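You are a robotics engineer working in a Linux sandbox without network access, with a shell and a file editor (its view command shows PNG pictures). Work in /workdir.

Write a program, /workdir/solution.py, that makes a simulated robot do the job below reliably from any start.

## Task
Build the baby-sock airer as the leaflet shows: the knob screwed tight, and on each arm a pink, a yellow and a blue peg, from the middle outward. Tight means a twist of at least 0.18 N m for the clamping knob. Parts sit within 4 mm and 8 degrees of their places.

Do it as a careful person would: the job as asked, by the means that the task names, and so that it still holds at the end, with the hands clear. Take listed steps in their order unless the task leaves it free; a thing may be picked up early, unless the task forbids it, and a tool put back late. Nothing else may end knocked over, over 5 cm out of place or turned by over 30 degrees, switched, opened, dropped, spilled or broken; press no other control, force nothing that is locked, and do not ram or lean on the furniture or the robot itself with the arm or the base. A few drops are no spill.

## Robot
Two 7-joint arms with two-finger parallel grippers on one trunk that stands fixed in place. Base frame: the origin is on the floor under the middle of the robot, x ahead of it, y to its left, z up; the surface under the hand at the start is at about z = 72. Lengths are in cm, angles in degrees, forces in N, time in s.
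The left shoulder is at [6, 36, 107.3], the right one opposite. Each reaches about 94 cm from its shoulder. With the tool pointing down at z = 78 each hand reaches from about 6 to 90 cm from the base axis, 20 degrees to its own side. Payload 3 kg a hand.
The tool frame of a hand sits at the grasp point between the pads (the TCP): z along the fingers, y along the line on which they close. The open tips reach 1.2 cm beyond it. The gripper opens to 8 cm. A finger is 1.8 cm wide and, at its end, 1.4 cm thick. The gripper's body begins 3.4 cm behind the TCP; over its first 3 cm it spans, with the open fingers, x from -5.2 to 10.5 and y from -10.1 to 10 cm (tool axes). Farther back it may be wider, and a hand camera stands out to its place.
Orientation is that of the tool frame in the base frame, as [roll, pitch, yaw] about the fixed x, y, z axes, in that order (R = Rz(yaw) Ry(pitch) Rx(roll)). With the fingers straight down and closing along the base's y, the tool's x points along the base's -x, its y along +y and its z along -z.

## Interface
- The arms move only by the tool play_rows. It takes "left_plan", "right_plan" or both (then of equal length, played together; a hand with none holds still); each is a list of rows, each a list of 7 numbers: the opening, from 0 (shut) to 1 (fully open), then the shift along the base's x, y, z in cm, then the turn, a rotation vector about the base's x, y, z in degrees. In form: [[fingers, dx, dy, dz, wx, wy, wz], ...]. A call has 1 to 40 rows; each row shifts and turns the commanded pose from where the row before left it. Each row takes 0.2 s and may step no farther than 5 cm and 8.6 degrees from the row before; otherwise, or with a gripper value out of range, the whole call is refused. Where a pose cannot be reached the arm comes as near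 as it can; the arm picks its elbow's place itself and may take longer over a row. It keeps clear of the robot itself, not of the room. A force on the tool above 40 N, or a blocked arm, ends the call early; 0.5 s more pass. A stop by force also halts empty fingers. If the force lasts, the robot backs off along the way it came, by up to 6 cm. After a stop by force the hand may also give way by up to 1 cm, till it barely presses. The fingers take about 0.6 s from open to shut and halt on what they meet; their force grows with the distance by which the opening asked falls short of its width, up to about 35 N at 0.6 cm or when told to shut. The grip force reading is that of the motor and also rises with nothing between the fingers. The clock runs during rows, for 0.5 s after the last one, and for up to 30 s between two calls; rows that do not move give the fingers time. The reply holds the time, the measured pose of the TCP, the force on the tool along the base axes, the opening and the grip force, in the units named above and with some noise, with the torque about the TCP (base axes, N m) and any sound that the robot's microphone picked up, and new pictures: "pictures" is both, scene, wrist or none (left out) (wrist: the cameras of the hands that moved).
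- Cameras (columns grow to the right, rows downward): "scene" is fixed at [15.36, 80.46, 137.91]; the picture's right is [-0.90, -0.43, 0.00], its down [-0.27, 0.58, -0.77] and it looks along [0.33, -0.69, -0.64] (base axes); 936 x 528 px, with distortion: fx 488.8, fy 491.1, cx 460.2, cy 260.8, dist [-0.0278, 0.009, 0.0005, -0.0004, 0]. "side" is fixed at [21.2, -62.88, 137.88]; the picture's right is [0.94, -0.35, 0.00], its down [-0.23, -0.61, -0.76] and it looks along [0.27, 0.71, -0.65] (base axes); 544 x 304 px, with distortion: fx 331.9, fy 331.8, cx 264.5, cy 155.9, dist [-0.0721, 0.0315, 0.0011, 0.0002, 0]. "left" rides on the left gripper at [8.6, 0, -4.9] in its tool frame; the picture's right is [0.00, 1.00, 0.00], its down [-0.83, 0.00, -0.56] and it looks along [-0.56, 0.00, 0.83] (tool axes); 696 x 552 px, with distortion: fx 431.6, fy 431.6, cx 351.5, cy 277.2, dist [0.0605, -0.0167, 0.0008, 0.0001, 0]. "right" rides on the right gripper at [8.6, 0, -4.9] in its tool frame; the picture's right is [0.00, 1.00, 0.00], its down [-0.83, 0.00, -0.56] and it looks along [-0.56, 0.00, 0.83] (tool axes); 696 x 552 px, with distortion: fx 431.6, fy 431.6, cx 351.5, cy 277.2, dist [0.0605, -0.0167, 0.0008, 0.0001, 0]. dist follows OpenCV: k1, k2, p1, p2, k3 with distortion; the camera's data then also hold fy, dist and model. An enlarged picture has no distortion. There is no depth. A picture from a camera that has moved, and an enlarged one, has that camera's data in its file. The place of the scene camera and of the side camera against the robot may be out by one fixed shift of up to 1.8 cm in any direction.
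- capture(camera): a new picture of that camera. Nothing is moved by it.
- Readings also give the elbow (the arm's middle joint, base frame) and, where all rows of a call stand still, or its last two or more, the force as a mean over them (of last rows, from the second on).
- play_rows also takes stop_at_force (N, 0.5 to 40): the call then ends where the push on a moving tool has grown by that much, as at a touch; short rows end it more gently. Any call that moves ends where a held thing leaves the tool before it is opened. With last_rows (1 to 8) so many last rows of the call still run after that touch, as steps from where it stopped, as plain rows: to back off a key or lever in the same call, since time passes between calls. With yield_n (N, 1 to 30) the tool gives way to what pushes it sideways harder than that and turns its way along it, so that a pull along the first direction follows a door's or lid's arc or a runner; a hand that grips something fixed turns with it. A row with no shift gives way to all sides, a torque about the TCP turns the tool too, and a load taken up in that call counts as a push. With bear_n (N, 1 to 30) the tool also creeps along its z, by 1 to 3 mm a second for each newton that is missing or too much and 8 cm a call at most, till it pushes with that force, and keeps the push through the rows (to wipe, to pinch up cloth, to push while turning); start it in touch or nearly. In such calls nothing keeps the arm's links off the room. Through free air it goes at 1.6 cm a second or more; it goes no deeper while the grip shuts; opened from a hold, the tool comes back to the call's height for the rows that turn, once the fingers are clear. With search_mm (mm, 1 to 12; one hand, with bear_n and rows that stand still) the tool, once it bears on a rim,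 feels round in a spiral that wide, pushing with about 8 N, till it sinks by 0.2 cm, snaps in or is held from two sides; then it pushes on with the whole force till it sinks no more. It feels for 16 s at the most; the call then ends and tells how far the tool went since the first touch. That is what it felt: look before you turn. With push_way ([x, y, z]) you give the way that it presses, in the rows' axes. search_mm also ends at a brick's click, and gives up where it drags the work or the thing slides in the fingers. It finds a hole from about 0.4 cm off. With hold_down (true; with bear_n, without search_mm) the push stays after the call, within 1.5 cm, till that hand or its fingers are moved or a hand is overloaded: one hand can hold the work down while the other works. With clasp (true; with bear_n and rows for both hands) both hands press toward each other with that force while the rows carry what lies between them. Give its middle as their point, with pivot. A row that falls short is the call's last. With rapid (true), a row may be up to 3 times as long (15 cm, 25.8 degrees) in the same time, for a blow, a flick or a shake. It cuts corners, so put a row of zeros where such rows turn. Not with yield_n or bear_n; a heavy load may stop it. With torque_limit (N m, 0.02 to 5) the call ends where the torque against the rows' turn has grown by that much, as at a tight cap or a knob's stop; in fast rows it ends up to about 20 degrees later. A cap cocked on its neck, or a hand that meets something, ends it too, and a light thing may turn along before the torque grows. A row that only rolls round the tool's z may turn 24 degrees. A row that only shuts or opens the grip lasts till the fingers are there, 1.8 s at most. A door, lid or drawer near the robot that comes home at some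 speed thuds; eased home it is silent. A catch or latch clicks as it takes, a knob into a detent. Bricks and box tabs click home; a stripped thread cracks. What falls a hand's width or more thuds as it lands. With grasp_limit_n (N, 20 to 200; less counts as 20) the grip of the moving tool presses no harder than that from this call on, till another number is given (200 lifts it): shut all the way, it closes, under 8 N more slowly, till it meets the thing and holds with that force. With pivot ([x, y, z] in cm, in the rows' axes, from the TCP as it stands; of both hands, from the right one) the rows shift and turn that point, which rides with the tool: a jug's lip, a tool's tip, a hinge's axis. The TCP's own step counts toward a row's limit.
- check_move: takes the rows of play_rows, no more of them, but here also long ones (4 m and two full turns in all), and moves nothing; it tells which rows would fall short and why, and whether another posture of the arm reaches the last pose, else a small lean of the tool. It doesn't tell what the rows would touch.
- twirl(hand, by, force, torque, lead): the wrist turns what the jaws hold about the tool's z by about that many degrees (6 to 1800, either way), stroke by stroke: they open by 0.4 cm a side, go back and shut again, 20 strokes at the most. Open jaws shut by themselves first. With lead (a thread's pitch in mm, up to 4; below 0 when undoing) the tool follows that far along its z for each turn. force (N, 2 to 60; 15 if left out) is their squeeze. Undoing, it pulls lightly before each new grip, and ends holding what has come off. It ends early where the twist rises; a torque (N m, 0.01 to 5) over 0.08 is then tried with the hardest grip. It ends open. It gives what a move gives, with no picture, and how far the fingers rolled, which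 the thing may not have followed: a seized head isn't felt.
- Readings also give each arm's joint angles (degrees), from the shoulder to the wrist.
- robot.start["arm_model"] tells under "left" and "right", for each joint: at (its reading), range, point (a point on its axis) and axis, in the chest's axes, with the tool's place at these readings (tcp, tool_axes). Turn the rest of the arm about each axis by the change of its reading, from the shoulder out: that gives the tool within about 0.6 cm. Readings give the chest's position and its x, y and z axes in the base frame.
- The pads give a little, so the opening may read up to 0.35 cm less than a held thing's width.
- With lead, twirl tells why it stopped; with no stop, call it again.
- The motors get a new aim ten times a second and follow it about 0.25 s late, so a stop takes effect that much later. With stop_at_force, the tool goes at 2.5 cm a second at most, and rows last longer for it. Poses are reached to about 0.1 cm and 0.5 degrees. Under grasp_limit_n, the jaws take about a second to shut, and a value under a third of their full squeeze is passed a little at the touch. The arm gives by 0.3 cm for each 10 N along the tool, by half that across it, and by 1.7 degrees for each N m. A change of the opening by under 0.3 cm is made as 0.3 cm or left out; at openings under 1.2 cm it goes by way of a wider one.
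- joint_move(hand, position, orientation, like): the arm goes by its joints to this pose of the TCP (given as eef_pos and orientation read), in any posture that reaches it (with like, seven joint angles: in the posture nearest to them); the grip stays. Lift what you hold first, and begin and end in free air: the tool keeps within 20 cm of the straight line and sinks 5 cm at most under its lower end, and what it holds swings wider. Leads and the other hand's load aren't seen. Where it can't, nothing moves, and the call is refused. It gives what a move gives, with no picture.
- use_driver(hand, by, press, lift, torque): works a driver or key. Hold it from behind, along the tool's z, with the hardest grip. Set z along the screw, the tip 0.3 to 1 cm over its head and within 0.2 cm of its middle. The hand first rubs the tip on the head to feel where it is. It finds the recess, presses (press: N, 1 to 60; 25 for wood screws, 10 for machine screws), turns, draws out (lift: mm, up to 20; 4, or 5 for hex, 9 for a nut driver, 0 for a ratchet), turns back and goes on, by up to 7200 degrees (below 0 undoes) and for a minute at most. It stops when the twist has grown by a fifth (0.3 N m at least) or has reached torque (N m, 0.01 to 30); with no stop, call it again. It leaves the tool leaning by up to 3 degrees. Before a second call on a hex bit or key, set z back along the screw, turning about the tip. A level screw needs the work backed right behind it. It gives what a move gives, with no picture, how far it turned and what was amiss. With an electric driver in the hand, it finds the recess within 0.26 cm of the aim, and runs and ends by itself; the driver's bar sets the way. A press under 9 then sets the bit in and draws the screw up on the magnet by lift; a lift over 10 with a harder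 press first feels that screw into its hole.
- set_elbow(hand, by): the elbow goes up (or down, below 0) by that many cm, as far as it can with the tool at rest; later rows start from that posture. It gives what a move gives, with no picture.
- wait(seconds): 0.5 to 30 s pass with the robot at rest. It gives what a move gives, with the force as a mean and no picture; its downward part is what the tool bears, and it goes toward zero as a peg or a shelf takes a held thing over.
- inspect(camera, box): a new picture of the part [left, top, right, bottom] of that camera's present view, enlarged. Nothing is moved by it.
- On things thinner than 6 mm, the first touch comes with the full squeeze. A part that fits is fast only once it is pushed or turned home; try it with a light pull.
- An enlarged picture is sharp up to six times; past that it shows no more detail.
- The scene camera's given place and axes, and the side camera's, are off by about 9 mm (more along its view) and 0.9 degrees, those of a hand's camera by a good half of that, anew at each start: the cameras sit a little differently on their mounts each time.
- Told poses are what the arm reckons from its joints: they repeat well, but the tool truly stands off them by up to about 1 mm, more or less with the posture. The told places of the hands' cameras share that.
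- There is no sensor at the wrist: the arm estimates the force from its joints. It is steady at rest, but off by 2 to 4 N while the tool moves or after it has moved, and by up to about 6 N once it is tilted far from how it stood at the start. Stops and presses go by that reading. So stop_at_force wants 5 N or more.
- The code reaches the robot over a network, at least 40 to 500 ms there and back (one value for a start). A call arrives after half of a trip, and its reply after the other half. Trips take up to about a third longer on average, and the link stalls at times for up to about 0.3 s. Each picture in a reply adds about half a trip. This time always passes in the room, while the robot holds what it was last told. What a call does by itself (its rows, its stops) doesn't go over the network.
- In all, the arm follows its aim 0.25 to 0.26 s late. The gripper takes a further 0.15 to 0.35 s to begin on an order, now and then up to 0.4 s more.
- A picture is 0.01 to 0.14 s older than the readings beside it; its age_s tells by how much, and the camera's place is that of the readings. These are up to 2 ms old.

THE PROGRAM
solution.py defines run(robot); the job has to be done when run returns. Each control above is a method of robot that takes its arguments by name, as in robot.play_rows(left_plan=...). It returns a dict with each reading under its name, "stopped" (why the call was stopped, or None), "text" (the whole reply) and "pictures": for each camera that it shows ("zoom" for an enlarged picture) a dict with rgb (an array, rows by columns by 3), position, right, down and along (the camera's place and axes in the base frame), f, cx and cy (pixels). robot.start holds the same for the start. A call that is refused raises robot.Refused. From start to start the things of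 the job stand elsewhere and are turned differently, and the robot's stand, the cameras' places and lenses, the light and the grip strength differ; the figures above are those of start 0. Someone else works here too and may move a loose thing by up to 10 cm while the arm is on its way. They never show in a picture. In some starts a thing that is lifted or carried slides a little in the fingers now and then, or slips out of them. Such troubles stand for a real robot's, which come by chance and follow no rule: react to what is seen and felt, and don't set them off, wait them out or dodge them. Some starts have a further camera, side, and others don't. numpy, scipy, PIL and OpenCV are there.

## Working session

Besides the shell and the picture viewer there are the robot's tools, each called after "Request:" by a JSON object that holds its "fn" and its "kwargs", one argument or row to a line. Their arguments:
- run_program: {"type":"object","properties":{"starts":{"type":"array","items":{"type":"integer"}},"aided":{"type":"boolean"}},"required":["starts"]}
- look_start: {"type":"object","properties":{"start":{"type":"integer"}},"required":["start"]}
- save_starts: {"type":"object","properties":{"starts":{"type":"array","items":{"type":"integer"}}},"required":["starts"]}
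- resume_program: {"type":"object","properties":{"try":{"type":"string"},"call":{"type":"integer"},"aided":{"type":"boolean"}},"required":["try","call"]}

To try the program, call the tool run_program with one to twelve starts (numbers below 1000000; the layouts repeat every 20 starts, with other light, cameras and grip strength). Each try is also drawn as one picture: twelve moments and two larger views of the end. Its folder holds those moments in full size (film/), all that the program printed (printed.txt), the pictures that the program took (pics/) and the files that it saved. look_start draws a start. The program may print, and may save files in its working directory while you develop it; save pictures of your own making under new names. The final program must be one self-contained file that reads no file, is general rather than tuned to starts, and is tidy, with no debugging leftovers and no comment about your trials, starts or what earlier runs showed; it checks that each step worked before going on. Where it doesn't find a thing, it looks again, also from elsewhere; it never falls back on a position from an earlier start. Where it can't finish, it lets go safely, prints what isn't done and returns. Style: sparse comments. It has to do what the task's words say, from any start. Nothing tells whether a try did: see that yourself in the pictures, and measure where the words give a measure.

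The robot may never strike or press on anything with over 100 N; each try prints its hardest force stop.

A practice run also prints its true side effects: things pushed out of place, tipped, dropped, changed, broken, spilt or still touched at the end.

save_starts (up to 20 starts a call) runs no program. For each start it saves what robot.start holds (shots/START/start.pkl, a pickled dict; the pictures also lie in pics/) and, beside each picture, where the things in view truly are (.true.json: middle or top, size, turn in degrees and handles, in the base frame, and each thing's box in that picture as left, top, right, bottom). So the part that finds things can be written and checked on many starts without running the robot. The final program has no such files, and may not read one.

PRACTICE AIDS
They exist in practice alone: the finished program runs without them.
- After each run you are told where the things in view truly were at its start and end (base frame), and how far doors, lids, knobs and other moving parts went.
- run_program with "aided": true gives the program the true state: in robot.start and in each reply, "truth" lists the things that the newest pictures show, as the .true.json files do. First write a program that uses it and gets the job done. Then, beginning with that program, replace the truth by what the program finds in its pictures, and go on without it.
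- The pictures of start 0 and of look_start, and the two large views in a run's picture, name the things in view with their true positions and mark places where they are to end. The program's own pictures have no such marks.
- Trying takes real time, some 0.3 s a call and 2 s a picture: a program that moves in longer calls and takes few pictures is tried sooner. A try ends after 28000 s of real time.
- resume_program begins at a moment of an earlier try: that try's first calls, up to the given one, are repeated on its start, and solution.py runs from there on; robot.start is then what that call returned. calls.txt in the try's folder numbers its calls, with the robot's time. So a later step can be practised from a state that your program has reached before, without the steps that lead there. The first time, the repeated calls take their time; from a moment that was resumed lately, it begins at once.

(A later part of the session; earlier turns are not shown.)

```bash
cd /workdir && cat src/00_head.py src/05_dev.py src/10_geom.py src/20_shapes.py
```

```text
"""Builds the baby-sock airer: dish, mast, hub, four arms, knob, twelve pegs.

Every part is located by fitting a model of its edges to pictures of the hand
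cameras. Lengths are in cm and angles in degrees; poses are 4 x 4 matrices.
"""
import contextlib
import copy
import itertools
from collections import namedtuple

import cv2
import numpy as np
from scipy.optimize import linear_sum_assignment
from scipy.spatial.transform import Rotation

import pickle, time, os  #DEV
np.set_printoptions(precision=2, suppress=True, linewidth=200)  #DEV
DEV = dict(n=0, t=0, calls=0, file=None, t0=time.time(), on=True)  #DEV
def log(*a):  #DEV
    if not DEV['on']: return print(*a)  #DEV
    DEV['file'] = DEV['file'] or open('log.txt', 'w')  #DEV
    print(f"[{DEV['calls']} {DEV['t']:.0f}]", *a, file=DEV['file'], flush=True)  #DEV
def dev_call(hand, control, arguments, reply):  #DEV
    DEV['t'] = reply['t']; DEV['calls'] += 1  #DEV
    extra = {k: v for k, v in reply.items() if not k.startswith(('left_', 'right_', 'chest', 'stopped in', 'stops so', 'left joints', 'right joints')) and k not in ('text', 'pictures', 'truth', 't', 'stopped')}  #DEV
    log('    .', control[:5], hand.name[0], len(arguments.get(hand.name + '_plan', ())), hand.pose[:3, 3], 'F', hand.force, 'w', hand.width, 'q', hand.joints.round().astype(int), (reply['stopped'] or '')[:(75 if control == 'play_rows' else 300)], extra or '')  #DEV
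def dev_look(hand, view, picture):  #DEV
    DEV['calls'] += 1; view.n = DEV['calls']  #DEV
    pickle.dump(dict(pic={k: v for k, v in picture.items() if k != 'rgb'}, mount=hand.mount, told=view.told, width=hand.width, hand=hand.name, wood=hand.wood, n=view.n), open('views.pkl', 'ab'))  #DEV
def shape_name(s): return [k for k, v in globals().items() if v is s and k.isupper()][0]  #DEV
def dev_fit(view, name, shape, pose, result, screens):  #DEV
    log('  fit', getattr(view, 'n', 0), name, 'share %.2f of %d' % (result.share, result.count), 'moved', np.r_[apply(result.pose, shape.middle) - apply(pose, shape.middle), gap(pose, result.pose)[3:]], 'at', apply(result.pose, shape.middle))  #DEV
    if DEV['on']: pickle.dump(dict(n=view.n, name=name, shape=shape_name(shape), start=pose, pose=result.pose, cam=view.pose, screens=[(shape_name(s), p) for s, p in [*view.fingers, *screens]]), open('fits.pkl', 'ab'))  #DEV
def dev_end(builder):  #DEV
    print('real time', round(time.time() - DEV['t0']))  #DEV
def dev_table(table, part, niches=()):  #DEV
    if DEV['on']: pickle.dump(dict(n=DEV['calls'], i=table.parts.index(part), niches=list(niches), rack=table.rack, tray=table.tray, height=table.height, parts=[(p.name, p.pose, p.lost, p.seated, p.home) for p in table.parts]), open('tables.pkl', 'ab'))  #DEV
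def dev_drop(builder, option): pass  #DEV

# ---------------------------------------------------------------- geometry

EX, EY, EZ = np.eye(3)
norm = np.linalg.norm
inv = np.linalg.inv


def unit(v):
    return v / (norm(v, axis=-1, keepdims=True) + 1e-12)


def shift(x=0.0, y=0.0, z=0.0):
    pose = np.eye(4)
    pose[:3, 3] = x, y, z
    return pose


def turn(x=0.0, y=0.0, z=0.0):
    pose = np.eye(4)
    pose[:3, :3] = cv2.Rodrigues(np.radians([x, y, z], dtype=float))[0]
    return pose


def apply(pose, points):
    return np.asarray(points, float) @ pose[:3, :3].T + pose[:3, 3]


def nudge(pose, step, pivot=None):
    """Shift a pose by step[:3] and turn it by step[3:] about the pivot."""
    pivot = pose[:3, 3] if pivot is None else pivot
    move = turn(*step[3:6])
    move[:3, 3] = pivot + step[:3] - move[:3, :3] @ pivot
    return move @ pose


def gap(pose, goal):
    """The step that nudges pose to goal."""
    spin = Rotation.from_matrix(goal[:3, :3] @ pose[:3, :3].T)
    return np.r_[goal[:3, 3] - pose[:3, 3], spin.as_rotvec(degrees=True)]


def yaw_of(pose):
    return np.degrees(np.arctan2(pose[1, 0], pose[0, 0]))


def tilt_of(pose):
    return np.degrees(np.arccos(np.clip(pose[2, 2], -1, 1)))


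def turned(pose, count):
    return [pose @ turn(z=a) for a in np.arange(count) * 360 / count]


def wrap(angle, period=360.0):
    return (angle + period / 2) % period - period / 2


# ------------------------------------------------------------ part models

class Block:
    """An upright box with rounded (or cut) corners, and holes through it."""

    def __init__(self, size, z, at=(0, 0), corner=0.0, cut=False, fillet=0.0,
                 bevel=(0.0, 0.0), holes=(), edges="tbs"):
        self.half = np.broadcast_to(size, 2) / 2.0
        self.z, self.at = z, np.array(at, float)
        self.corner, self.cut, self.fillet, self.bevel = corner, cut, fillet, bevel
        self.holes, self.drawn = holes, edges
        self.low = np.r_[self.at - self.half, z[0]]
        self.high = np.r_[self.at + self.half, z[1]]

    def flat_distance(self, p):
        x = np.abs(p[..., 0] - self.at[0]) - self.half[0]
        y = np.abs(p[..., 1] - self.at[1]) - self.half[1]
        if self.cut:
            return np.maximum(np.maximum(x, y), (x + y + self.corner) * 0.707)
        x, y = x + self.corner, y + self.corner
        outer = np.hypot(np.maximum(x, 0), np.maximum(y, 0))
        return outer + np.minimum(np.maximum(x, y), 0) - self.corner

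    def distance(self, p):
        flat = self.flat_distance(p)
        d = flat
        for beyond, bevel in zip((self.z[0] - p[..., 2], p[..., 2] - self.z[1]), self.bevel):
            d = np.maximum(d, np.maximum(beyond, (flat + beyond + bevel + self.fillet) * 0.707))
        for hole in self.holes:
            d = np.maximum(d, -hole.flat_distance(p))
        return d

    def outline(self, inset, spacing):
        radius = 0.0 if self.cut else max(self.corner - inset, 0.0)
        trim = self.corner if self.cut else radius
        half = np.r_[self.half - inset, 0]
        for n, t in ((EX, EY), (EY, -EX), (-EX, -EY), (-EY, EX)):
            reach = abs(half @ t) - trim
            for s in spread(-reach, reach, spacing):
                yield half * n + s * t, n
            for s in spread(0, radius * np.pi / 2, spacing):
                m = n * np.cos(s / radius) + t * np.sin(s / radius)
                yield (half - radius) * (n + t) + radius * m, m

    def edges(self, spacing, side=1):
        """Edge samples: point, the two faces' normals, rounding radius."""
        base, r = np.r_[self.at, 0], self.fillet
        for name, z, up, bevel in zip("bt", self.z, (-EZ, EZ), self.bevel):
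            if name not in self.drawn:
                continue
            for p, n in self.outline(r, spacing):
                face = unit(n + up) if bevel else up
                yield [*(base + p + z * EZ - (r + bevel) * up), *(side * n), *face, r]
            if bevel:
                for p, n in self.outline(bevel, spacing):
                    yield [*(base + p + z * EZ), *unit(n + up), *up, 0]
        if "s" in self.drawn:
            half, c = np.r_[self.half, 0], self.corner
            heights = spread(self.z[0] + r + self.bevel[0], self.z[1] - r - self.bevel[1], spacing)
            for z, n, t in itertools.product(heights, (EX, -EX), (EY, -EY)):
                p = base + half * (n + t) + z * EZ
                if self.cut:
                    yield [*(p - c * t), *n, *unit(n + t), 0]
                    yield [*(p - c * n), *t, *unit(n + t), 0]
                else:
                    yield [*(p - c * (n + t)), *n, *t, c]
        for hole in self.holes:
            yield from hole.edges(spacing, -1)


def spread(a, b, spacing):
    count = int((b - a) / spacing + 0.37)
    return a + (np.arange(count) + 0.5) * (b - a) / max(count, 1)


def disc(diameter, z, **options):
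    return Block(diameter, z, corner=diameter / 2, **options)


class Shape:
    def __init__(self, blocks, spacing, lines=()):
        self.blocks = blocks
        self.set_edges([row for block in blocks for row in block.edges(spacing)] + list(lines))
        self.set_bounds([corner for block in blocks for corner in (block.low, block.high)])
        grid = np.array(list(itertools.product(*np.linspace(self.low, self.high, 15).T)))
        self.inner = grid[self.distance(grid) < -0.11]
        self.probes = self.inner[np.arange(len(self.inner)) * 0.618034 % 1 < 40 / (len(self.inner) + 1)]

    def set_edges(self, rows):
        rows = np.reshape(rows, (-1, 10))
        self.points, self.face_a, self.face_b = rows[:, :3], rows[:, 3:6], rows[:, 6:9]
        self.radius = rows[:, 9]
        self.along = unit(np.cross(self.face_a, self.face_b))

    def set_bounds(self, points):
        self.low, self.high = np.min(points, axis=0), np.max(points, axis=0)
        self.middle = (self.low + self.high) / 2
        self.corners = np.array(list(itertools.product(*zip(self.low, self.high))))

    def distance(self, points):
        return np.min([b.distance(points) for b in self.blocks], axis=0)

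    def apart(self, pose, other):
        return norm(apply(pose, self.corners) - apply(other, self.corners), axis=1).max()

    def hides(self, points, eye):
        rays = unit(eye - points) + 1e-9
        hidden = np.zeros(len(points), bool)
        steps = np.linspace(0.03, 0.97, 14)
        for block in self.blocks:
            a, b = (block.low - points) / rays, (block.high - points) / rays
            near = np.maximum(np.minimum(a, b).max(1), 0.02)
            far = np.minimum(np.maximum(a, b).min(1), norm(eye - points, axis=1))
            hit = np.flatnonzero((far > near) & ~hidden)
            if len(hit):
                t = near[hit, None] + (far - near)[hit, None] * steps
                probes = points[hit, None] + t[..., None] * rays[hit, None]
                hidden[hit] = (block.distance(probes) < -0.012).any(1)
        return hidden

    def contour(self, eye):
        """Where each edge sample appears from the eye, and whether it faces it."""
        sight = eye - self.points
        a, b = (sight * self.face_a).sum(1), (sight * self.face_b).sum(1)
        rim = (a > self.radius) != (b > self.radius)
        crease = (a > self.radius) & (b > self.radius) & (self.radius < 0.08)
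        middle = unit(self.face_a + self.face_b)
        across = unit(np.cross(self.along, sight))
        across *= np.sign((across * middle).sum(1))[:, None]
        out = np.where(rim[:, None], across, middle)
        return self.points + self.radius[:, None] * out, rim | crease


class Group(Shape):
    """Shapes, each at its pose, that are looked for as one."""

    def __init__(self, members):
        self.members = members
        self.set_edges(np.vstack([np.c_[apply(pose, s.points), s.face_a @ pose[:3, :3].T,
                                        s.face_b @ pose[:3, :3].T, s.radius] for s, pose in members]))
        self.set_bounds(self.points)

    def hides(self, points, eye):
        return hidden_by(self.members, points, eye)


def hidden_by(screens, points, eye):
    hidden = np.zeros(len(points), bool)
    for shape, pose in screens:
        back = inv(pose)
        hidden[~hidden] = shape.hides(apply(back, points[~hidden]), apply(back, eye))
    return hidden


def tray(size, at=(0, 0), edges=""):
    hollow = Block(np.subtract(size, 0.6), (0, TRAY_RIM), at, corner=0.5, edges=edges)
    return [Block(size, (0, TRAY_FLOOR - 0.1), at, edges=""),
            Block(size, (0, TRAY_RIM), at, corner=0.8, edges=edges, holes=[hollow])]


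def stroke(a, b, face_a, face_b, spacing):
    a, b = np.array(a, float), np.array(b, float)
    return [[*(a + s * unit(b - a)), *face_a, *face_b, 0] for s in spread(0, norm(b - a), spacing)]


def peg_shape():
    outer = [(0.78, -1.12), (0.57, -2.85), (0.71, -3.6), (0.71, -4.65), (0.36, -5.8), (0.05, -5.8)]
    sides = list(zip(outer, outer[1:])) + [((0.14, -2.85), (0.44, -1.12))]
    lines = []
    for ((y0, z0), (y1, z1)), x, s in itertools.product(sides, (0.6, -0.6), (1, -1)):
        out = unit(np.array([0, s * (z0 - z1), y1 - y0]))
        lines += stroke((x, s * y0, z0), (x, s * y1, z1), np.sign(x) * EX, out, 0.12)
    for s in (1, -1):
        lines += stroke((-0.6, s * 0.36, -5.8), (0.6, s * 0.36, -5.8), (0, s * 0.96, -0.29), -EZ, 0.12)
    return Shape([disc(2.2, (0, 1.3), edges="s", fillet=0.2),
                  disc(2.2, (0.7, 1.3), edges="t", fillet=0.25),
                  disc(2.2, (0, 0.5), edges="b"),
                  Block((1.3, 1.7), (-1.12, 0), edges="bs"),
                  Block((1.2, 1.3), (-2.2, -1.12), edges=""),
                  Block((1.2, 1.1), (-5.1, -2.2), edges=""),
                  Block((1.2, 1.4), (-4.65, -3.6), edges=""),
                  Block((1.2, 0.7), (-5.8, -5.1), edges="")], 0.15, lines)


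TRAY_FLOOR, TRAY_RIM, RAIL_TOP, RACK_TOP = 0.5, 1.05, 2.9, 6.7
FOOT_TOP, SOCKET_FLOOR, SOCKET_TOP = 1.6, 1.6, 4.6
COLLAR_TOP, SPIGOT_TOP, STUD_TOP = 12.07, 15.15, 16.7
HUB_TOP, MORTISE, ARM_TOP = 2.2, 2.0, 0.98
PEG_TIP, PEG_NECK = 5.8, 1.12
THREAD, PITCH, TIGHT = 0.75, 1.25, 0.26  # cm, mm a turn, N m
SLOTS = {"pink": 3.65, "yellow": 7.05, "blue": 10.45}

FOOT = Shape([disc(14.4, (0, 1.33), fillet=0.2, edges="t"),
              Block(3.2, (FOOT_TOP, SOCKET_TOP), corner=0.3, fillet=0.03,
                    holes=[Block(1.88, (FOOT_TOP, SOCKET_TOP), edges="t")])], 0.2)
DISH = Shape([disc(15.03, (0.33, 1.77), edges="ts", holes=[disc(14.41, (0.33, 1.77), edges="t")]),
              disc(5.4, (0.33, 0.97), edges="t", holes=[disc(4.79, (0, 0.97), edges="tb")]),
              disc(14.4, (0, 0.33), edges="", holes=[disc(4.79, (0, 0.33), edges="")])], 0.35)
MAST = Shape([Block(1.8, (0, 11.57), corner=0.1, cut=True, bevel=(0.15, 0), edges="bs"),
              Block(2.6, (11.57, COLLAR_TOP), corner=0.28, cut=True),
              Block(1.4, (COLLAR_TOP, SPIGOT_TOP), corner=0.08, cut=True, bevel=(0, 0.17), edges="ts"),
              disc(0.8, (SPIGOT_TOP, STUD_TOP), bevel=(0, 0.1), edges="ts")], 0.25)
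HUB = Shape([Block(5.9, (0, HUB_TOP), corner=0.5, fillet=0.03,
                   holes=[Block(1.48, (0, HUB_TOP), edges="tb")]
                   + [Block(1.26, (0, HUB_TOP), at=MORTISE * a[:2], edges="tb") for a in (EX, EY, -EX, -EY)])], 0.2)
KNOB = Shape([disc(4.2, (0, 0.34), fillet=0.05),
              disc(2.94, (0.34, 2.18), bevel=(0, 0.2), edges="ts", holes=[disc(0.87, (0, 2.18), edges="t")])], 0.17)
ARM = Shape([Block(1.12, (-2, 0), bevel=(0.15, 0), edges="bs"),
             Block((2.7, 1.8), (0, ARM_TOP), at=(0.5, 0), corner=0.05, fillet=0.05),
             Block((10.2, 2.8), (0, ARM_TOP), at=(6.95, 0), corner=0.45, fillet=0.03,
                   holes=[Block((1.38, 1.78), (0, ARM_TOP), at=(x, 0), edges="tb") for x in SLOTS.values()])], 0.2)
PEG = peg_shape()
PEG_FACE = np.array(list(itertools.product((-0.4, 0, 0.4), (-0.4, 0, 0.4), (1.3,))))

HOLDER = (-8.8, -8.57)
TRAY = Shape(tray((28.9, 25.7), edges="t")
             + [Block(3.3, (0, 2.4), HOLDER, corner=0.2, edges="t", holes=[Block(2, (0, 2.4), HOLDER, edges="")])], 0.4)
RACK = Shape([Block((9.0, 24.6), (RACK_TOP - 0.8, RACK_TOP), edges="t")]
             + [Block((9.0, 0.6), (0, RACK_TOP - 0.8), at=(0, y), edges="") for y in (-12, 12)]
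             + [Block((0.6, 23), (0, RAIL_TOP - 0.03), at=(x, 0), edges="") for x in (10.9, 20.5)]
             + tray((27.3, 25.4), (8.75, 0)), 0.4)
RACK_SLOTS = list(itertools.product((-2.8, 2.8), range(-10, 11, 4)))
FULL_RACK = Shape(RACK.blocks[:1] + [disc(2.2, (RACK_TOP, RACK_TOP + 1.3), at=slot, fillet=0.05, edges="t")
                                     for slot in RACK_SLOTS], 0.4)
FINGER = Shape([Block((2.0, 1.65), (-0.7, 1.15), at=(0, 0.72), edges=""),
                Block((2.4, 2.0), (-4.0, -0.6), at=(0, 1.8), edges="")], 1)


def finger_marks():
    """The crisp lines of the finger that stands on the tool's +y side."""
    lines = [((0.905, 0.95, 0.8), (0.915, 0.95, -0.5), EX, EY),
             ((0.91, 1.435, 0.7), (0.91, 1.445, -0.5), EX, EY),
             ((0.75, 0.81, -0.616), (-0.72, 0.81, -0.616), -EZ, EY),
             ((-0.83, 0.72, -0.59), (-0.83, 0.08, -0.577), -EZ, -EX),
             ((0.83, 0.1, 0.997), (0.843, 1.33, 1.015), EX, EZ)]
    return [Shape([Block(0.1, (0, 0.1), edges="")], 1,
                  [row for line in lines for row in stroke(*(np.array(line) * [1, side, 1]), 0.07)])
            for side in (1, -1)]


FINGER_MARKS = finger_marks()
```

```bash
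cd /workdir && cat src/30_vision.py src/40_kin.py src/50_hand.py
```

```text
# ------------------------------------------------------------------ vision

class View:
    """An undistorted picture and the pose of the camera that took it."""

    def __init__(self, picture, told=np.eye(4), mount=np.eye(4)):
        rgb, self.f = np.ascontiguousarray(picture["rgb"]), picture["f"]
        self.centre = np.array([picture["cx"], picture["cy"]], float) - 0.5
        if "dist" in picture:
            lens = np.diag([self.f, picture.get("fy", self.f), 1.0])
            lens[:2, 2] = self.centre
            ideal = lens.copy()
            ideal[1, 1] = self.f
            maps = cv2.initUndistortRectifyMap(lens, np.array(picture["dist"], float), None, ideal,
                                               rgb.shape[1::-1], cv2.CV_32FC1)
            rgb = cv2.remap(rgb, *maps, cv2.INTER_LINEAR, borderMode=cv2.BORDER_REPLICATE)
        self.rgb = rgb
        self.size = np.array(rgb.shape[1::-1])
        self.told, self.pose = told, told @ mount
        self.blurs, self.fields, self.masks = {}, {}, {}
        self.known = np.zeros(rgb.shape[:2], np.uint8)

    def without(self, solids):
        """This view, with the edges of the solids left out of all matching."""
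        rest = copy.copy(self)
        rest.fields, rest.known = {}, self.known.copy()
        for shape, pose in solids:
            trace = Trace(self, shape, inv(self.pose) @ pose, solids)
            for u, v in trace.uv.round().astype(int).tolist():
                cv2.circle(rest.known, (u, v), round(0.3 * trace.scale), 1, -1)
        return rest

    def blurred(self, sigma):
        if sigma not in self.blurs:
            self.blurs[sigma] = cv2.GaussianBlur(self.rgb.astype(np.float32), (0, 0), sigma)
        return self.blurs[sigma]

    def pixels(self, local):
        return local[..., :2] / np.maximum(local[..., 2:], 0.1) * self.f + self.centre

    def project(self, points):
        return self.pixels(apply(inv(self.pose), points))

    def inside(self, uv, margin=3):
        return ((uv >= margin) & (uv < self.size - 1 - margin)).all(-1)

    def at_height(self, uv, z):
        ray = self.pose[:3, :3] @ np.r_[(uv - self.centre) / self.f, 1]
        return self.pose[:3, 3] + ray * (z - self.pose[2, 3]) / min(ray[2], -1e-3)

    def sample(self, uv, sigma):
        grid = np.float32(uv).reshape(len(uv), -1, 2)
        values = cv2.remap(self.blurred(sigma), grid, None, cv2.INTER_LINEAR,
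                           borderMode=cv2.BORDER_REPLICATE)
        return values.reshape(*uv.shape[:-1], 3)

    def unhidden(self, points, screens):
        return ~hidden_by(screens, points, self.pose[:3, 3])


class Trace:
    """The edges of one shape that a view should show, and what it shows there."""

    def __init__(self, view, shape, local, screens=(), most=None):
        self.view = view
        eye = inv(local)[:3, 3]
        points, shown = shape.contour(eye)
        if most:
            shown &= np.arange(len(shown)) * 0.618034 % 1 < most / max(shown.sum(), 1)
        shown &= view.inside(view.pixels(apply(local, points)))
        shown[shown] = ~shape.hides(points[shown], eye)
        shown[shown] = view.unhidden(apply(view.pose @ local, points[shown]), screens)
        self.index = np.flatnonzero(shown)
        self.points = points[shown]
        self.uv = view.pixels(apply(local, self.points))
        ahead = view.pixels(apply(local, self.points + 0.01 * shape.along[shown]))
        self.along = unit(ahead - self.uv)
        self.across = self.along[:, ::-1] * [1, -1]
        self.scale = view.f / max(apply(local, shape.middle)[2], 5.0)

    def measure(self, reach):
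        """Find up to four edges across each sample, within reach (cm)."""
        count = len(self.uv)
        self.found, self.weight = np.zeros((count, 4)), np.zeros((count, 4))
        if not count:
            return
        step = max(1, round(reach * self.scale / 14))
        half = max(4, int(reach * self.scale / step)) + 2
        across = np.arange(-half, half + 1)[:, None, None] * step * self.across[:, None, None]
        along = np.arange(-2, 3)[:, None] * max(1.5, step * 0.7) * self.along[:, None, None]
        profile = self.view.sample(self.uv[:, None, None] + across + along, 0.7 * step).mean(2)
        slope = norm(profile[:, 2:] - profile[:, :-2], axis=2)
        left, mid, right = slope[:, :-2], slope[:, 1:-1], slope[:, 2:]
        contrast = mid * 170 / (profile[:, 2:-2].mean(2) + 50)
        peak = np.where((mid >= left) & (mid > right) & (contrast > 6), contrast, 0)
        # Sharpening leaves weak echoes beside a strong edge.
        peak[peak < 0.3 * cv2.dilate(peak, np.ones((1, 9 if step == 1 else 3), np.uint8))] = 0
        fine = (left - right) / (2 * np.minimum(left + right - 2 * mid, -1e-6))
        place = (np.arange(2 - half, half - 1) + np.clip(fine, -0.5, 0.5)) * step
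        best = np.argsort(-peak, axis=1)[:, :4]
        strength = np.take_along_axis(peak, best, 1)
        self.found = np.take_along_axis(place, best, 1)
        self.weight = strength / (strength + 12)

    def travel(self, local):
        return ((self.view.pixels(apply(local, self.points)) - self.uv) * self.across).sum(1)

    def misses(self, local, width):
        """Distance (cm) to the likeliest edge of each sample, and the trust in it."""
        miss = (self.travel(local)[:, None] - self.found) / self.scale
        width = max(width, 0.8 / self.scale)
        trust = self.weight / (1 + (miss / width) ** 2) ** 2
        rows, best = np.arange(len(miss)), trust.argmax(1)
        return miss[rows, best], trust[rows, best]

    def hits(self, local):
        miss = np.abs(self.travel(local)[:, None] - self.found)
        return ((miss < max(1.3, 0.04 * self.scale)) & (self.weight > 0)).any(1)


def solve(pairs, locate, sigma, reach):
    """Fit parameters, with prior spread sigma about 0, to edges in pictures.

    pairs lists (view, shape, screens); locate maps the parameters to the pose
    of each shape in its camera. Returns the parameters, their covariance, and
    for each pair which of its edge samples were found.
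    """
    sigma = np.asarray(sigma, float)
    x, prior = np.zeros(len(sigma)), np.diag(sigma ** -2.0)
    stages = [r for r in (1.2, 0.8, 0.5, 0.3, 0.2) if r < reach]
    for r in [reach] + stages + [0.12, 0.08]:
        traces = [Trace(v, s, local, screens) for (v, s, screens), local in zip(pairs, locate(x))]
        for trace in traces:
            trace.measure(r)
        jacobian = np.array([
            np.concatenate([t.travel(local) / t.scale for t, local in zip(traces, locate(x + d))])
            for d in np.eye(len(x)) * 1e-3]).T / 1e-3
        for width in r * np.array([0.7, 0.7, 0.5, 0.5, 0.35, 0.35]):
            both = [t.misses(local, width) for t, local in zip(traces, locate(x))]
            miss, trust = (np.concatenate(column) for column in zip(*both))
            weighted = jacobian.T * trust / max(1.5 * width, 0.04) ** 2
            normal = weighted @ jacobian + prior
            x = x - np.linalg.solve(normal, weighted @ miss + prior @ x)
    return x, inv(normal), [t.hits(local) for t, local in zip(traces, locate(x))]


class Fit:
    def __init__(self, pose, hits, spread):
        self.pose, self.count, self.spread = pose, len(hits), spread
        self.share = hits.sum() / max(len(hits), 25)


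def fit(views, shape, pose, sigma, reach, screens=(), pivot=None):
    """The pose near this one that best explains the edges in the views."""
    pivot = apply(pose, shape.middle if pivot is None else pivot)

    def locate(x):
        errors = np.vstack([np.zeros(3), x[6:].reshape(-1, 3)])
        return [inv(view.pose) @ shift(*error) @ nudge(pose, x, pivot) for view, error in zip(views, errors)]

    pairs = [(view, shape, [*view.fingers, *screens]) for view in views]
    x, cov, hits = solve(pairs, locate, [*sigma] + [0.02] * 3 * (len(views) - 1), reach)
    return Fit(nudge(pose, x, pivot), np.concatenate(hits), np.sqrt(np.diag(cov)))


def edge_directions(view, sigma):
    """Per pixel, the doubled angle of the edge near it, as a vector."""
    if sigma not in view.fields:
        picture = np.log(view.blurred(max(0.8, sigma * 0.6)) + 40)
        gx, gy = (cv2.Sobel(picture, -1, *d, scale=1 / 8) for d in ((1, 0), (0, 1)))
        field = np.dstack([(gx * gx - gy * gy).sum(2), (2 * gx * gy).sum(2), (gx * gx + gy * gy).sum(2)])
        field[view.known > 0] = 0
        field = cv2.GaussianBlur(field / (np.sqrt(field[..., 2:]) + 1e-4), (0, 0), sigma)
        view.fields[sigma] = field[..., :2] / (field[..., 2:] + 0.05 / sigma)
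    return view.fields[sigma]


def match(view, shape, pose, offsets, screens, colour):
    """How well the shape matches the picture at each offset from the pose."""
    local = inv(view.pose) @ pose
    trace = Trace(view, shape, local, [*view.fingers, *screens], most=130)
    if len(trace.uv) < 12:
        return np.zeros(len(offsets))
    moves = np.float32(offsets @ view.pose[:3, :3])[:, None]

    def read(image, points):
        uv = np.float32(view.pixels(np.float32(apply(local, points)) + moves))
        return cv2.remap(image, uv, None, cv2.INTER_NEAREST).reshape(len(moves), -1)

    field = edge_directions(view, 1.3 ** max(0, round(np.log(0.13 * trace.scale) / np.log(1.3))))
    nx, ny = trace.across.T
    wanted = np.float32(np.c_[nx * nx - ny * ny, 2 * nx * ny]).ravel()
    scores = read(field, trace.points) @ wanted / (len(nx) + 12)
    if colour in (*PALETTE, "white"):
        scores *= np.minimum(1, 0.2 + read(np.uint8(colour_mask(view, colour)), shape.probes).mean(1))
    return scores


def square(radius, step=0.25, heights=(0,)):
    steps = np.arange(-round(radius / step), round(radius / step) + 1) * step
    return np.array(list(itertools.product(steps, steps, heights)))


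def sweep(views, shape, poses, offsets, screens=(), keep=3, colour=None):
    """Try each pose at each offset; return those that match best."""
    ranked = []
    for pose in poses:
        scores = np.mean([match(view, shape, pose, offsets, screens, colour) for view in views], axis=0)
        ranked.append((scores.max(), shift(*offsets[scores.argmax()]) @ pose))
    return distinct(shape, ranked, 0.1, keep)


def distinct(shape, ranked, least, keep):
    """Of (score, pose) pairs, the best poses that differ from one another."""
    kept = []
    for score, pose in sorted(ranked, key=lambda entry: -entry[0]):
        if score < least or len(kept) == keep:
            break
        if all(shape.apart(pose, other) > 0.7 for other in kept):
            kept.append(pose)
    return kept


# Colours as (log red/green, log blue/green), less those of the table's wood.
PALETTE = {"wood": (0, 0), "neutral": (-0.21, 0.41), "green": (-0.48, 0.32),
           "pink": (0.2, 0.5), "yellow": (-0.05, -0.43), "blue": (-0.6, 0.68)}


def tones(view):
    level = np.log(view.blurred(1.4) + 6)
    return np.dstack([level[..., 0] - level[..., 1], level[..., 2] - level[..., 1], level[..., 1]])


def wood_tone(view):
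    tone = tones(view).reshape(-1, 3)
    wooden = (tone[:, 0] > 0.03) & (tone[:, 0] - tone[:, 1] > 0.45)
    return np.median(tone[wooden] if wooden.any() else tone, axis=0), wooden.mean()


def colour_mask(view, colour):
    if not view.masks:
        own, share = wood_tone(view)
        tone = tones(view) - (own if share > 0.25 else view.hand.wood)
        labels = np.argmin([norm(tone[..., :2] - c, axis=2) for c in PALETTE.values()], axis=0)
        view.masks = {name: labels == i for i, name in enumerate(PALETTE)}
        view.masks["metal"] = view.masks["neutral"]
        view.masks["white"] = view.masks["neutral"] & (tone[..., 2] > 0.15)
        view.masks["yellow"] |= view.masks["wood"] & (tone[..., 1] < -0.1) & (tone[..., 0] < -0.05)
    return view.masks[colour]


def colour_share(views, colour, points, screens=()):
    """The share of the points, as far as they show, that have this colour."""
    hits = []
    for view in views:
        uv = view.project(points)
        u, v = uv[view.inside(uv) & view.unhidden(points, [*view.fingers, *screens])].round().astype(int).T
        hits += list(colour_mask(view, colour)[v, u])
    return np.mean(hits) if hits else 0.0


# -------------------------------------------------------------- kinematics

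class Kinematics:
    """The arm's joints, for many postures at once; angles in degrees."""

    def __init__(self, model, chest):
        self.rest = np.array(model["at"], float)
        self.low, self.high = np.array(model["range"], float).T
        self.points = apply(chest, model["point"])
        self.axes = unit(np.array(model["axis"]) @ chest[:3, :3].T)
        tool = shift(*model["tcp"])
        tool[:3, :3] = Rotation.from_matrix(np.transpose(model["tool_axes"])).as_matrix()
        self.tool = chest @ tool
        self.shoulder = self.points[0]

    def forward(self, joints):
        pose = np.tile(np.eye(4), (len(joints), 1, 1))
        points, axes = [], []
        for point, axis, angle in zip(self.points, self.axes, np.radians(joints - self.rest).T):
            points.append(pose[:, :3, :3] @ point + pose[:, :3, 3])
            axes.append(pose[:, :3, :3] @ axis)
            link = np.tile(np.eye(4), (len(joints), 1, 1))
            link[:, :3, :3] = Rotation.from_rotvec(angle[:, None] * axis).as_matrix()
            link[:, :3, 3] = point - link[:, :3, :3] @ point
            pose = pose @ link
        return pose @ self.tool, np.stack(points, 1), np.stack(axes, 1)

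    def seed(self, goals):
        """Elbow-up postures that face the goals."""
        def bearing(v):
            return np.degrees(np.arctan2(v[..., 1], v[..., 0]))

        swing = bearing(goals[:, :3, 3] - self.shoulder) - bearing(self.tool[:3, 3] - self.shoulder)
        spin = goals[:, :3, :3] @ self.tool[:3, :3].T
        yaw = np.degrees(np.arctan2(spin[:, 1, 0] - spin[:, 0, 1], spin[:, 0, 0] + spin[:, 1, 1]))
        joints = np.tile(self.rest, (len(goals), 1))
        joints[:, 0] += swing * np.sign(self.axes[0, 2])
        middle = (self.low[6] + self.high[6]) / 2
        joints[:, 6] = middle + wrap(joints[:, 6] + (yaw - swing) * np.sign(self.axes[6, 2]) - middle)
        return joints

    def inverse(self, goals):
        """Elbow-up postures for the goals, and how awkward each is (inf: no way)."""
        goals = np.reshape(goals, (-1, 4, 4))
        joints = self.seed(goals)
        for i in range(28):
            pose, points, axes = self.forward(joints)
            spin = Rotation.from_matrix(goals[:, :3, :3] @ pose[:, :3, :3].transpose(0, 2, 1))
            miss = np.c_[goals[:, :3, 3] - pose[:, :3, 3], 30 * spin.as_rotvec()]
            rates = np.concatenate([np.cross(axes, pose[:, None, :3, 3] - points), 30 * axes], 2)
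            wish = np.zeros_like(joints)
            wish[:, 2] = -np.radians(joints[:, 2]) * (0.6 if i < 20 else 0)
            rest = miss - np.einsum("nj,njk->nk", wish, rates)
            gram = rates.transpose(0, 2, 1) @ rates + 0.5 * np.eye(6)
            step = wish + (rates @ np.linalg.solve(gram, rest[..., None]))[..., 0]
            joints = joints + np.degrees(step) / np.maximum(1, np.abs(step).max(1, keepdims=True) / 0.3)
            joints[:, 3] = np.clip(joints[:, 3], 32, 200)
        room = np.minimum(joints - self.low, self.high - joints) - (5, 5, 5, -8, 10, 8, 12)
        cost = np.maximum(0, 1 - room / 20).sum(1)
        cost += np.maximum(0, joints[:, 3] - 169) * 0.8 + np.maximum(0, 70 - joints[:, 3]) * 0.12
        cost[(room.min(1) < 0) | (joints[:, 3] < 44) | (norm(miss, axis=1) > 0.1)] = np.inf
        return joints, cost

    def reaches(self, goals):
        return np.isfinite(self.inverse(goals)[1]).all()


# ------------------------------------------------------------------- hands

DOWN = np.diag([-1.0, 1.0, -1.0, 1.0])
CAMERA = shift(8.6, 0.0, -4.875) @ turn(y=-34.22) @ turn(z=90)
ROW_SHIFT, ROW_TURN = 4.8, 8.3


class Setback(Exception):
    """A step did not work and has to be tried again."""


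class Impasse(Exception):
    """The job cannot go on."""


def shell(x, y, z, spacing):
    axes = [np.linspace(a, b, int((b - a) / spacing) + 2) for a, b in (x, y, z)]
    points = np.array(list(itertools.product(*axes)))
    return points[((points == points.min(0)) | (points == points.max(0))).any(1)]


FINGER_POINTS = np.vstack([shell((-0.9, 0.9), (0, 1.45), (-0.6, 1.2), 0.5),
                           shell((-1.0, 1.0), (1.2, 2.1), (-1.5, -1.2), 0.8),
                           shell((-1.1, 1.1), (1.3, 2.65), (-3.4, -1.8), 0.8)])
BODY_BOXES = [((-2.1, 2.1), (-10.1, 10.1), (-7, -3.4)), ((-3.1, 3.1), (-10.5, 10.5), (-10.5, -7)),
              ((-5.2, -2.5), (-2.2, 2.2), (-8.8, -4.45)), ((3.0, 7.0), (-0.6, 0.6), (-10.3, -6.5)),
              ((6.8, 10.5), (-1.6, 1.6), (-8, -3.6)), ((-4.4, 4.4), (-9.8, 9.8), (-15, -10.8)),
              ((-5, 5), (-5, 5), (-28, -16))]
BODY_POINTS = np.vstack([shell(*box, 1.4 if box[2][1] > -10 else 2.4) for box in BODY_BOXES])
WRIST_POINTS = unit(shell((-1, 1), (-1, 1), (-1, 1), 0.4)) * (7.5, 7.5, 5.5)


def rows_between(start, goal, yaw=0.0, pace=ROW_SHIFT):
    """Poses, a row apart, that also turn by yaw about the vertical on the way."""
    unturned = nudge(goal, np.r_[0, 0, 0, 0, 0, -yaw])
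    step = gap(start, unturned)
    count = int(max(norm(step[:3]) / pace, norm(step[3:] + yaw * EZ) / ROW_TURN) * 1.01) + 1
    return [nudge(nudge(start, step * s), np.r_[0, 0, 0, 0, 0, yaw * s])
            for s in np.arange(1, count + 1) / count]


class Hand:
    def __init__(self, robot, name):
        self.robot, self.name = robot, name
        self.side = 1 if name == "left" else -1
        self.arm = Kinematics(robot.start["arm_model"][name], shift(*robot.start["chest position"]))
        self.mount, self.wood = np.eye(4), None
        self.other = self.holds = None
        self.read(robot.start)
        self.aim, self.opening = self.pose, min(self.width, 8.0)

    def read(self, reply):
        def reading(key):
            return np.array(reply[f"{self.name}_{key}"], float)

        self.pose = shift(*reading("eef_pos"))
        self.pose[:3, :3] = Rotation.from_euler("xyz", reading("orientation"), degrees=True).as_matrix()
        self.joints, self.force = reading("joint angles"), reading("ft_force")
        self.torque, self.width = reading("torque"), float(reading("gripper_width"))

    def call(self, control, **arguments):
        try:
            reply = getattr(self.robot, control)(**arguments)
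        except self.robot.Refused as refusal:
            self.aim, self.other.aim = self.pose, self.other.pose
            raise Setback(f"the robot refused a move ({refusal})") from refusal
        for hand in (self, self.other):
            hand.read(reply)
            lag = gap(hand.pose, hand.aim)
            if norm(lag[:3]) > 0.3 or norm(lag[3:]) > 1.2 or (reply["stopped"] and hand is self):
                hand.aim = hand.pose
        dev_call(self, control, arguments, reply)  #DEV
        return reply

    def plan(self, poses):
        rows = []
        for pose in poses:
            rows.append([self.opening / 8, *map(float, gap(self.aim, pose))])
            self.aim = pose
        return {f"{self.name}_plan": rows}

    def follow(self, poses, **options):
        """Play the poses as rows; returns why that was stopped, or None."""
        for first in range(0, len(poses), 40):
            if first and norm(gap(self.aim, poses[first - 1])) > 2:
                return "out of reach"
            stopped = self.call("play_rows", **self.plan(poses[first:first + 40]), **options)["stopped"]
            if stopped:
                return stopped
        return None

    def route(self, goal, start=None):
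        """A straight way to the goal that turns the way the wrist can."""
        start = self.aim if start is None else start
        joints = self.arm.inverse(goal)[0][0]
        poses = self.arm.forward(np.linspace(self.joints, joints, 9))[0]
        poses[0], poses[-1] = start, goal
        yaw = sum(gap(a, b)[5] for a, b in zip(poses, poses[1:]))
        yaw = yaw if abs(yaw) > 90 else 0.0
        way = rows_between(start, goal, yaw)
        least = min(33, self.radius(start), self.radius(goal))
        if min(map(self.radius, way)) < least - 0.5:
            way = [self.at_radius(p, max(least, self.radius(p))) for p in rows_between(start, goal, yaw, 2.8)]
        return way

    def radius(self, pose):
        return norm(pose[:2, 3] - self.arm.shoulder[:2])

    def at_radius(self, pose, radius):
        return shift(*(pose[:2, 3] - self.arm.shoulder[:2]) * (radius / self.radius(pose) - 1)) @ pose

    def eased(self, height):
        """A pose above this one that is well within the arm's reach."""
        pose = self.at_radius(self.aim, np.clip(self.radius(self.aim), 36, 68))
        return shift(z=max(0, height - pose[2, 3])) @ pose

    def twisted(self):
        return abs(self.joints[2]) > 45

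    def untwist(self):
        """Take up the plain elbow-up posture again, with the tool where it is."""
        (like,), (cost,) = self.arm.inverse(self.aim)
        if np.isfinite(cost) and np.abs(like - self.joints).max() > 30:
            angles = Rotation.from_matrix(self.aim[:3, :3]).as_euler("xyz", degrees=True)
            with contextlib.suppress(Setback):
                self.call("joint_move", hand=self.name, position=self.aim[:3, 3].tolist(),
                          orientation=angles.tolist(), like=like.tolist())

    def crossing(self, pose):
        """The cost of working this far over on the other hand's side."""
        return max(0.0, -pose[1, 3] * self.side - 12) / 8

    def grip(self, opening):
        self.opening = float(np.clip(opening, 0, 8))
        self.follow([self.aim])

    def rise(self, height):
        self.follow([shift(z=z) @ self.aim for z in (0.6, 2, height - 0.5, height)])

    def load(self, seconds):
        """The downward pull on the tool after this long at rest."""
        self.call("wait", seconds=seconds)
        return -self.force[2]

    def jiggle(self, twist):
        """Rub the held part round in a small spiral, turned by twist and bearing lightly on it."""
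        spiral = zip(np.linspace(0.1, 0.5, 24), np.arange(24) * 0.8)
        low = nudge(self.aim, np.r_[0, 0, -0.17, 0, 0, twist], self.holds.middle)
        self.follow([shift(r * np.cos(a), r * np.sin(a)) @ low for r, a in spiral] + [low])

    def fingers(self, pose=None):
        pose = self.pose if pose is None else pose
        return [(FINGER, pose @ turn(z=a) @ shift(y=self.width / 2)) for a in (0, 180)]

    def body(self, pose):
        """Points on the hand and on the wrist's joint, which stands out toward the elbow."""
        towards = unit(apply(inv(pose), self.arm.shoulder + 25 * EZ) * (1, 1, 0))
        return apply(pose, np.vstack([BODY_POINTS, WRIST_POINTS + 8.8 * towards - 20.7 * EZ]))

    def look(self, points=None):
        """A picture from this hand, enlarged to frame the points."""
        lens = self.robot.start["pictures"][self.name]
        size = np.array(lens["rgb"].shape[1::-1])
        share = 1.0
        if points is not None:
            local = apply(inv(self.pose @ CAMERA @ self.mount), points)
            uv = local[:, :2] / np.maximum(local[:, 2:], 1) * lens["f"] + (lens["cx"], lens["cy"])
            low, high = np.clip(uv.min(0) - 30, 0, size), np.clip(uv.max(0) + 30, 0, size)
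            share = max(0.3, *((high - low) / size))
        if share < 0.85:
            corner = np.clip((low + high - size * share) / 2, 0, size * (1 - share))
            box = [int(v) for v in (*corner, *(corner + size * share))]
            picture = self.robot.inspect(camera=self.name, box=box)["pictures"]["zoom"]
        else:
            picture = self.robot.capture(camera=self.name)["pictures"][self.name]
        view = View(picture, self.pose @ CAMERA, self.mount)
        view.hand, view.width, view.fingers = self, self.width, self.fingers()
        dev_look(self, view, picture)  #DEV
        return view

    def viewpoint(self, target, distance, yaw=0.0, lean=30.0):
        """The tool pose from which the camera faces the target."""
        camera = turn(z=yaw) @ turn(y=lean) @ DOWN @ CAMERA
        camera[:3, 3] = target - distance * unit(camera[:3, 2] - 0.1 * camera[:3, 1])
        return camera @ inv(CAMERA)
```

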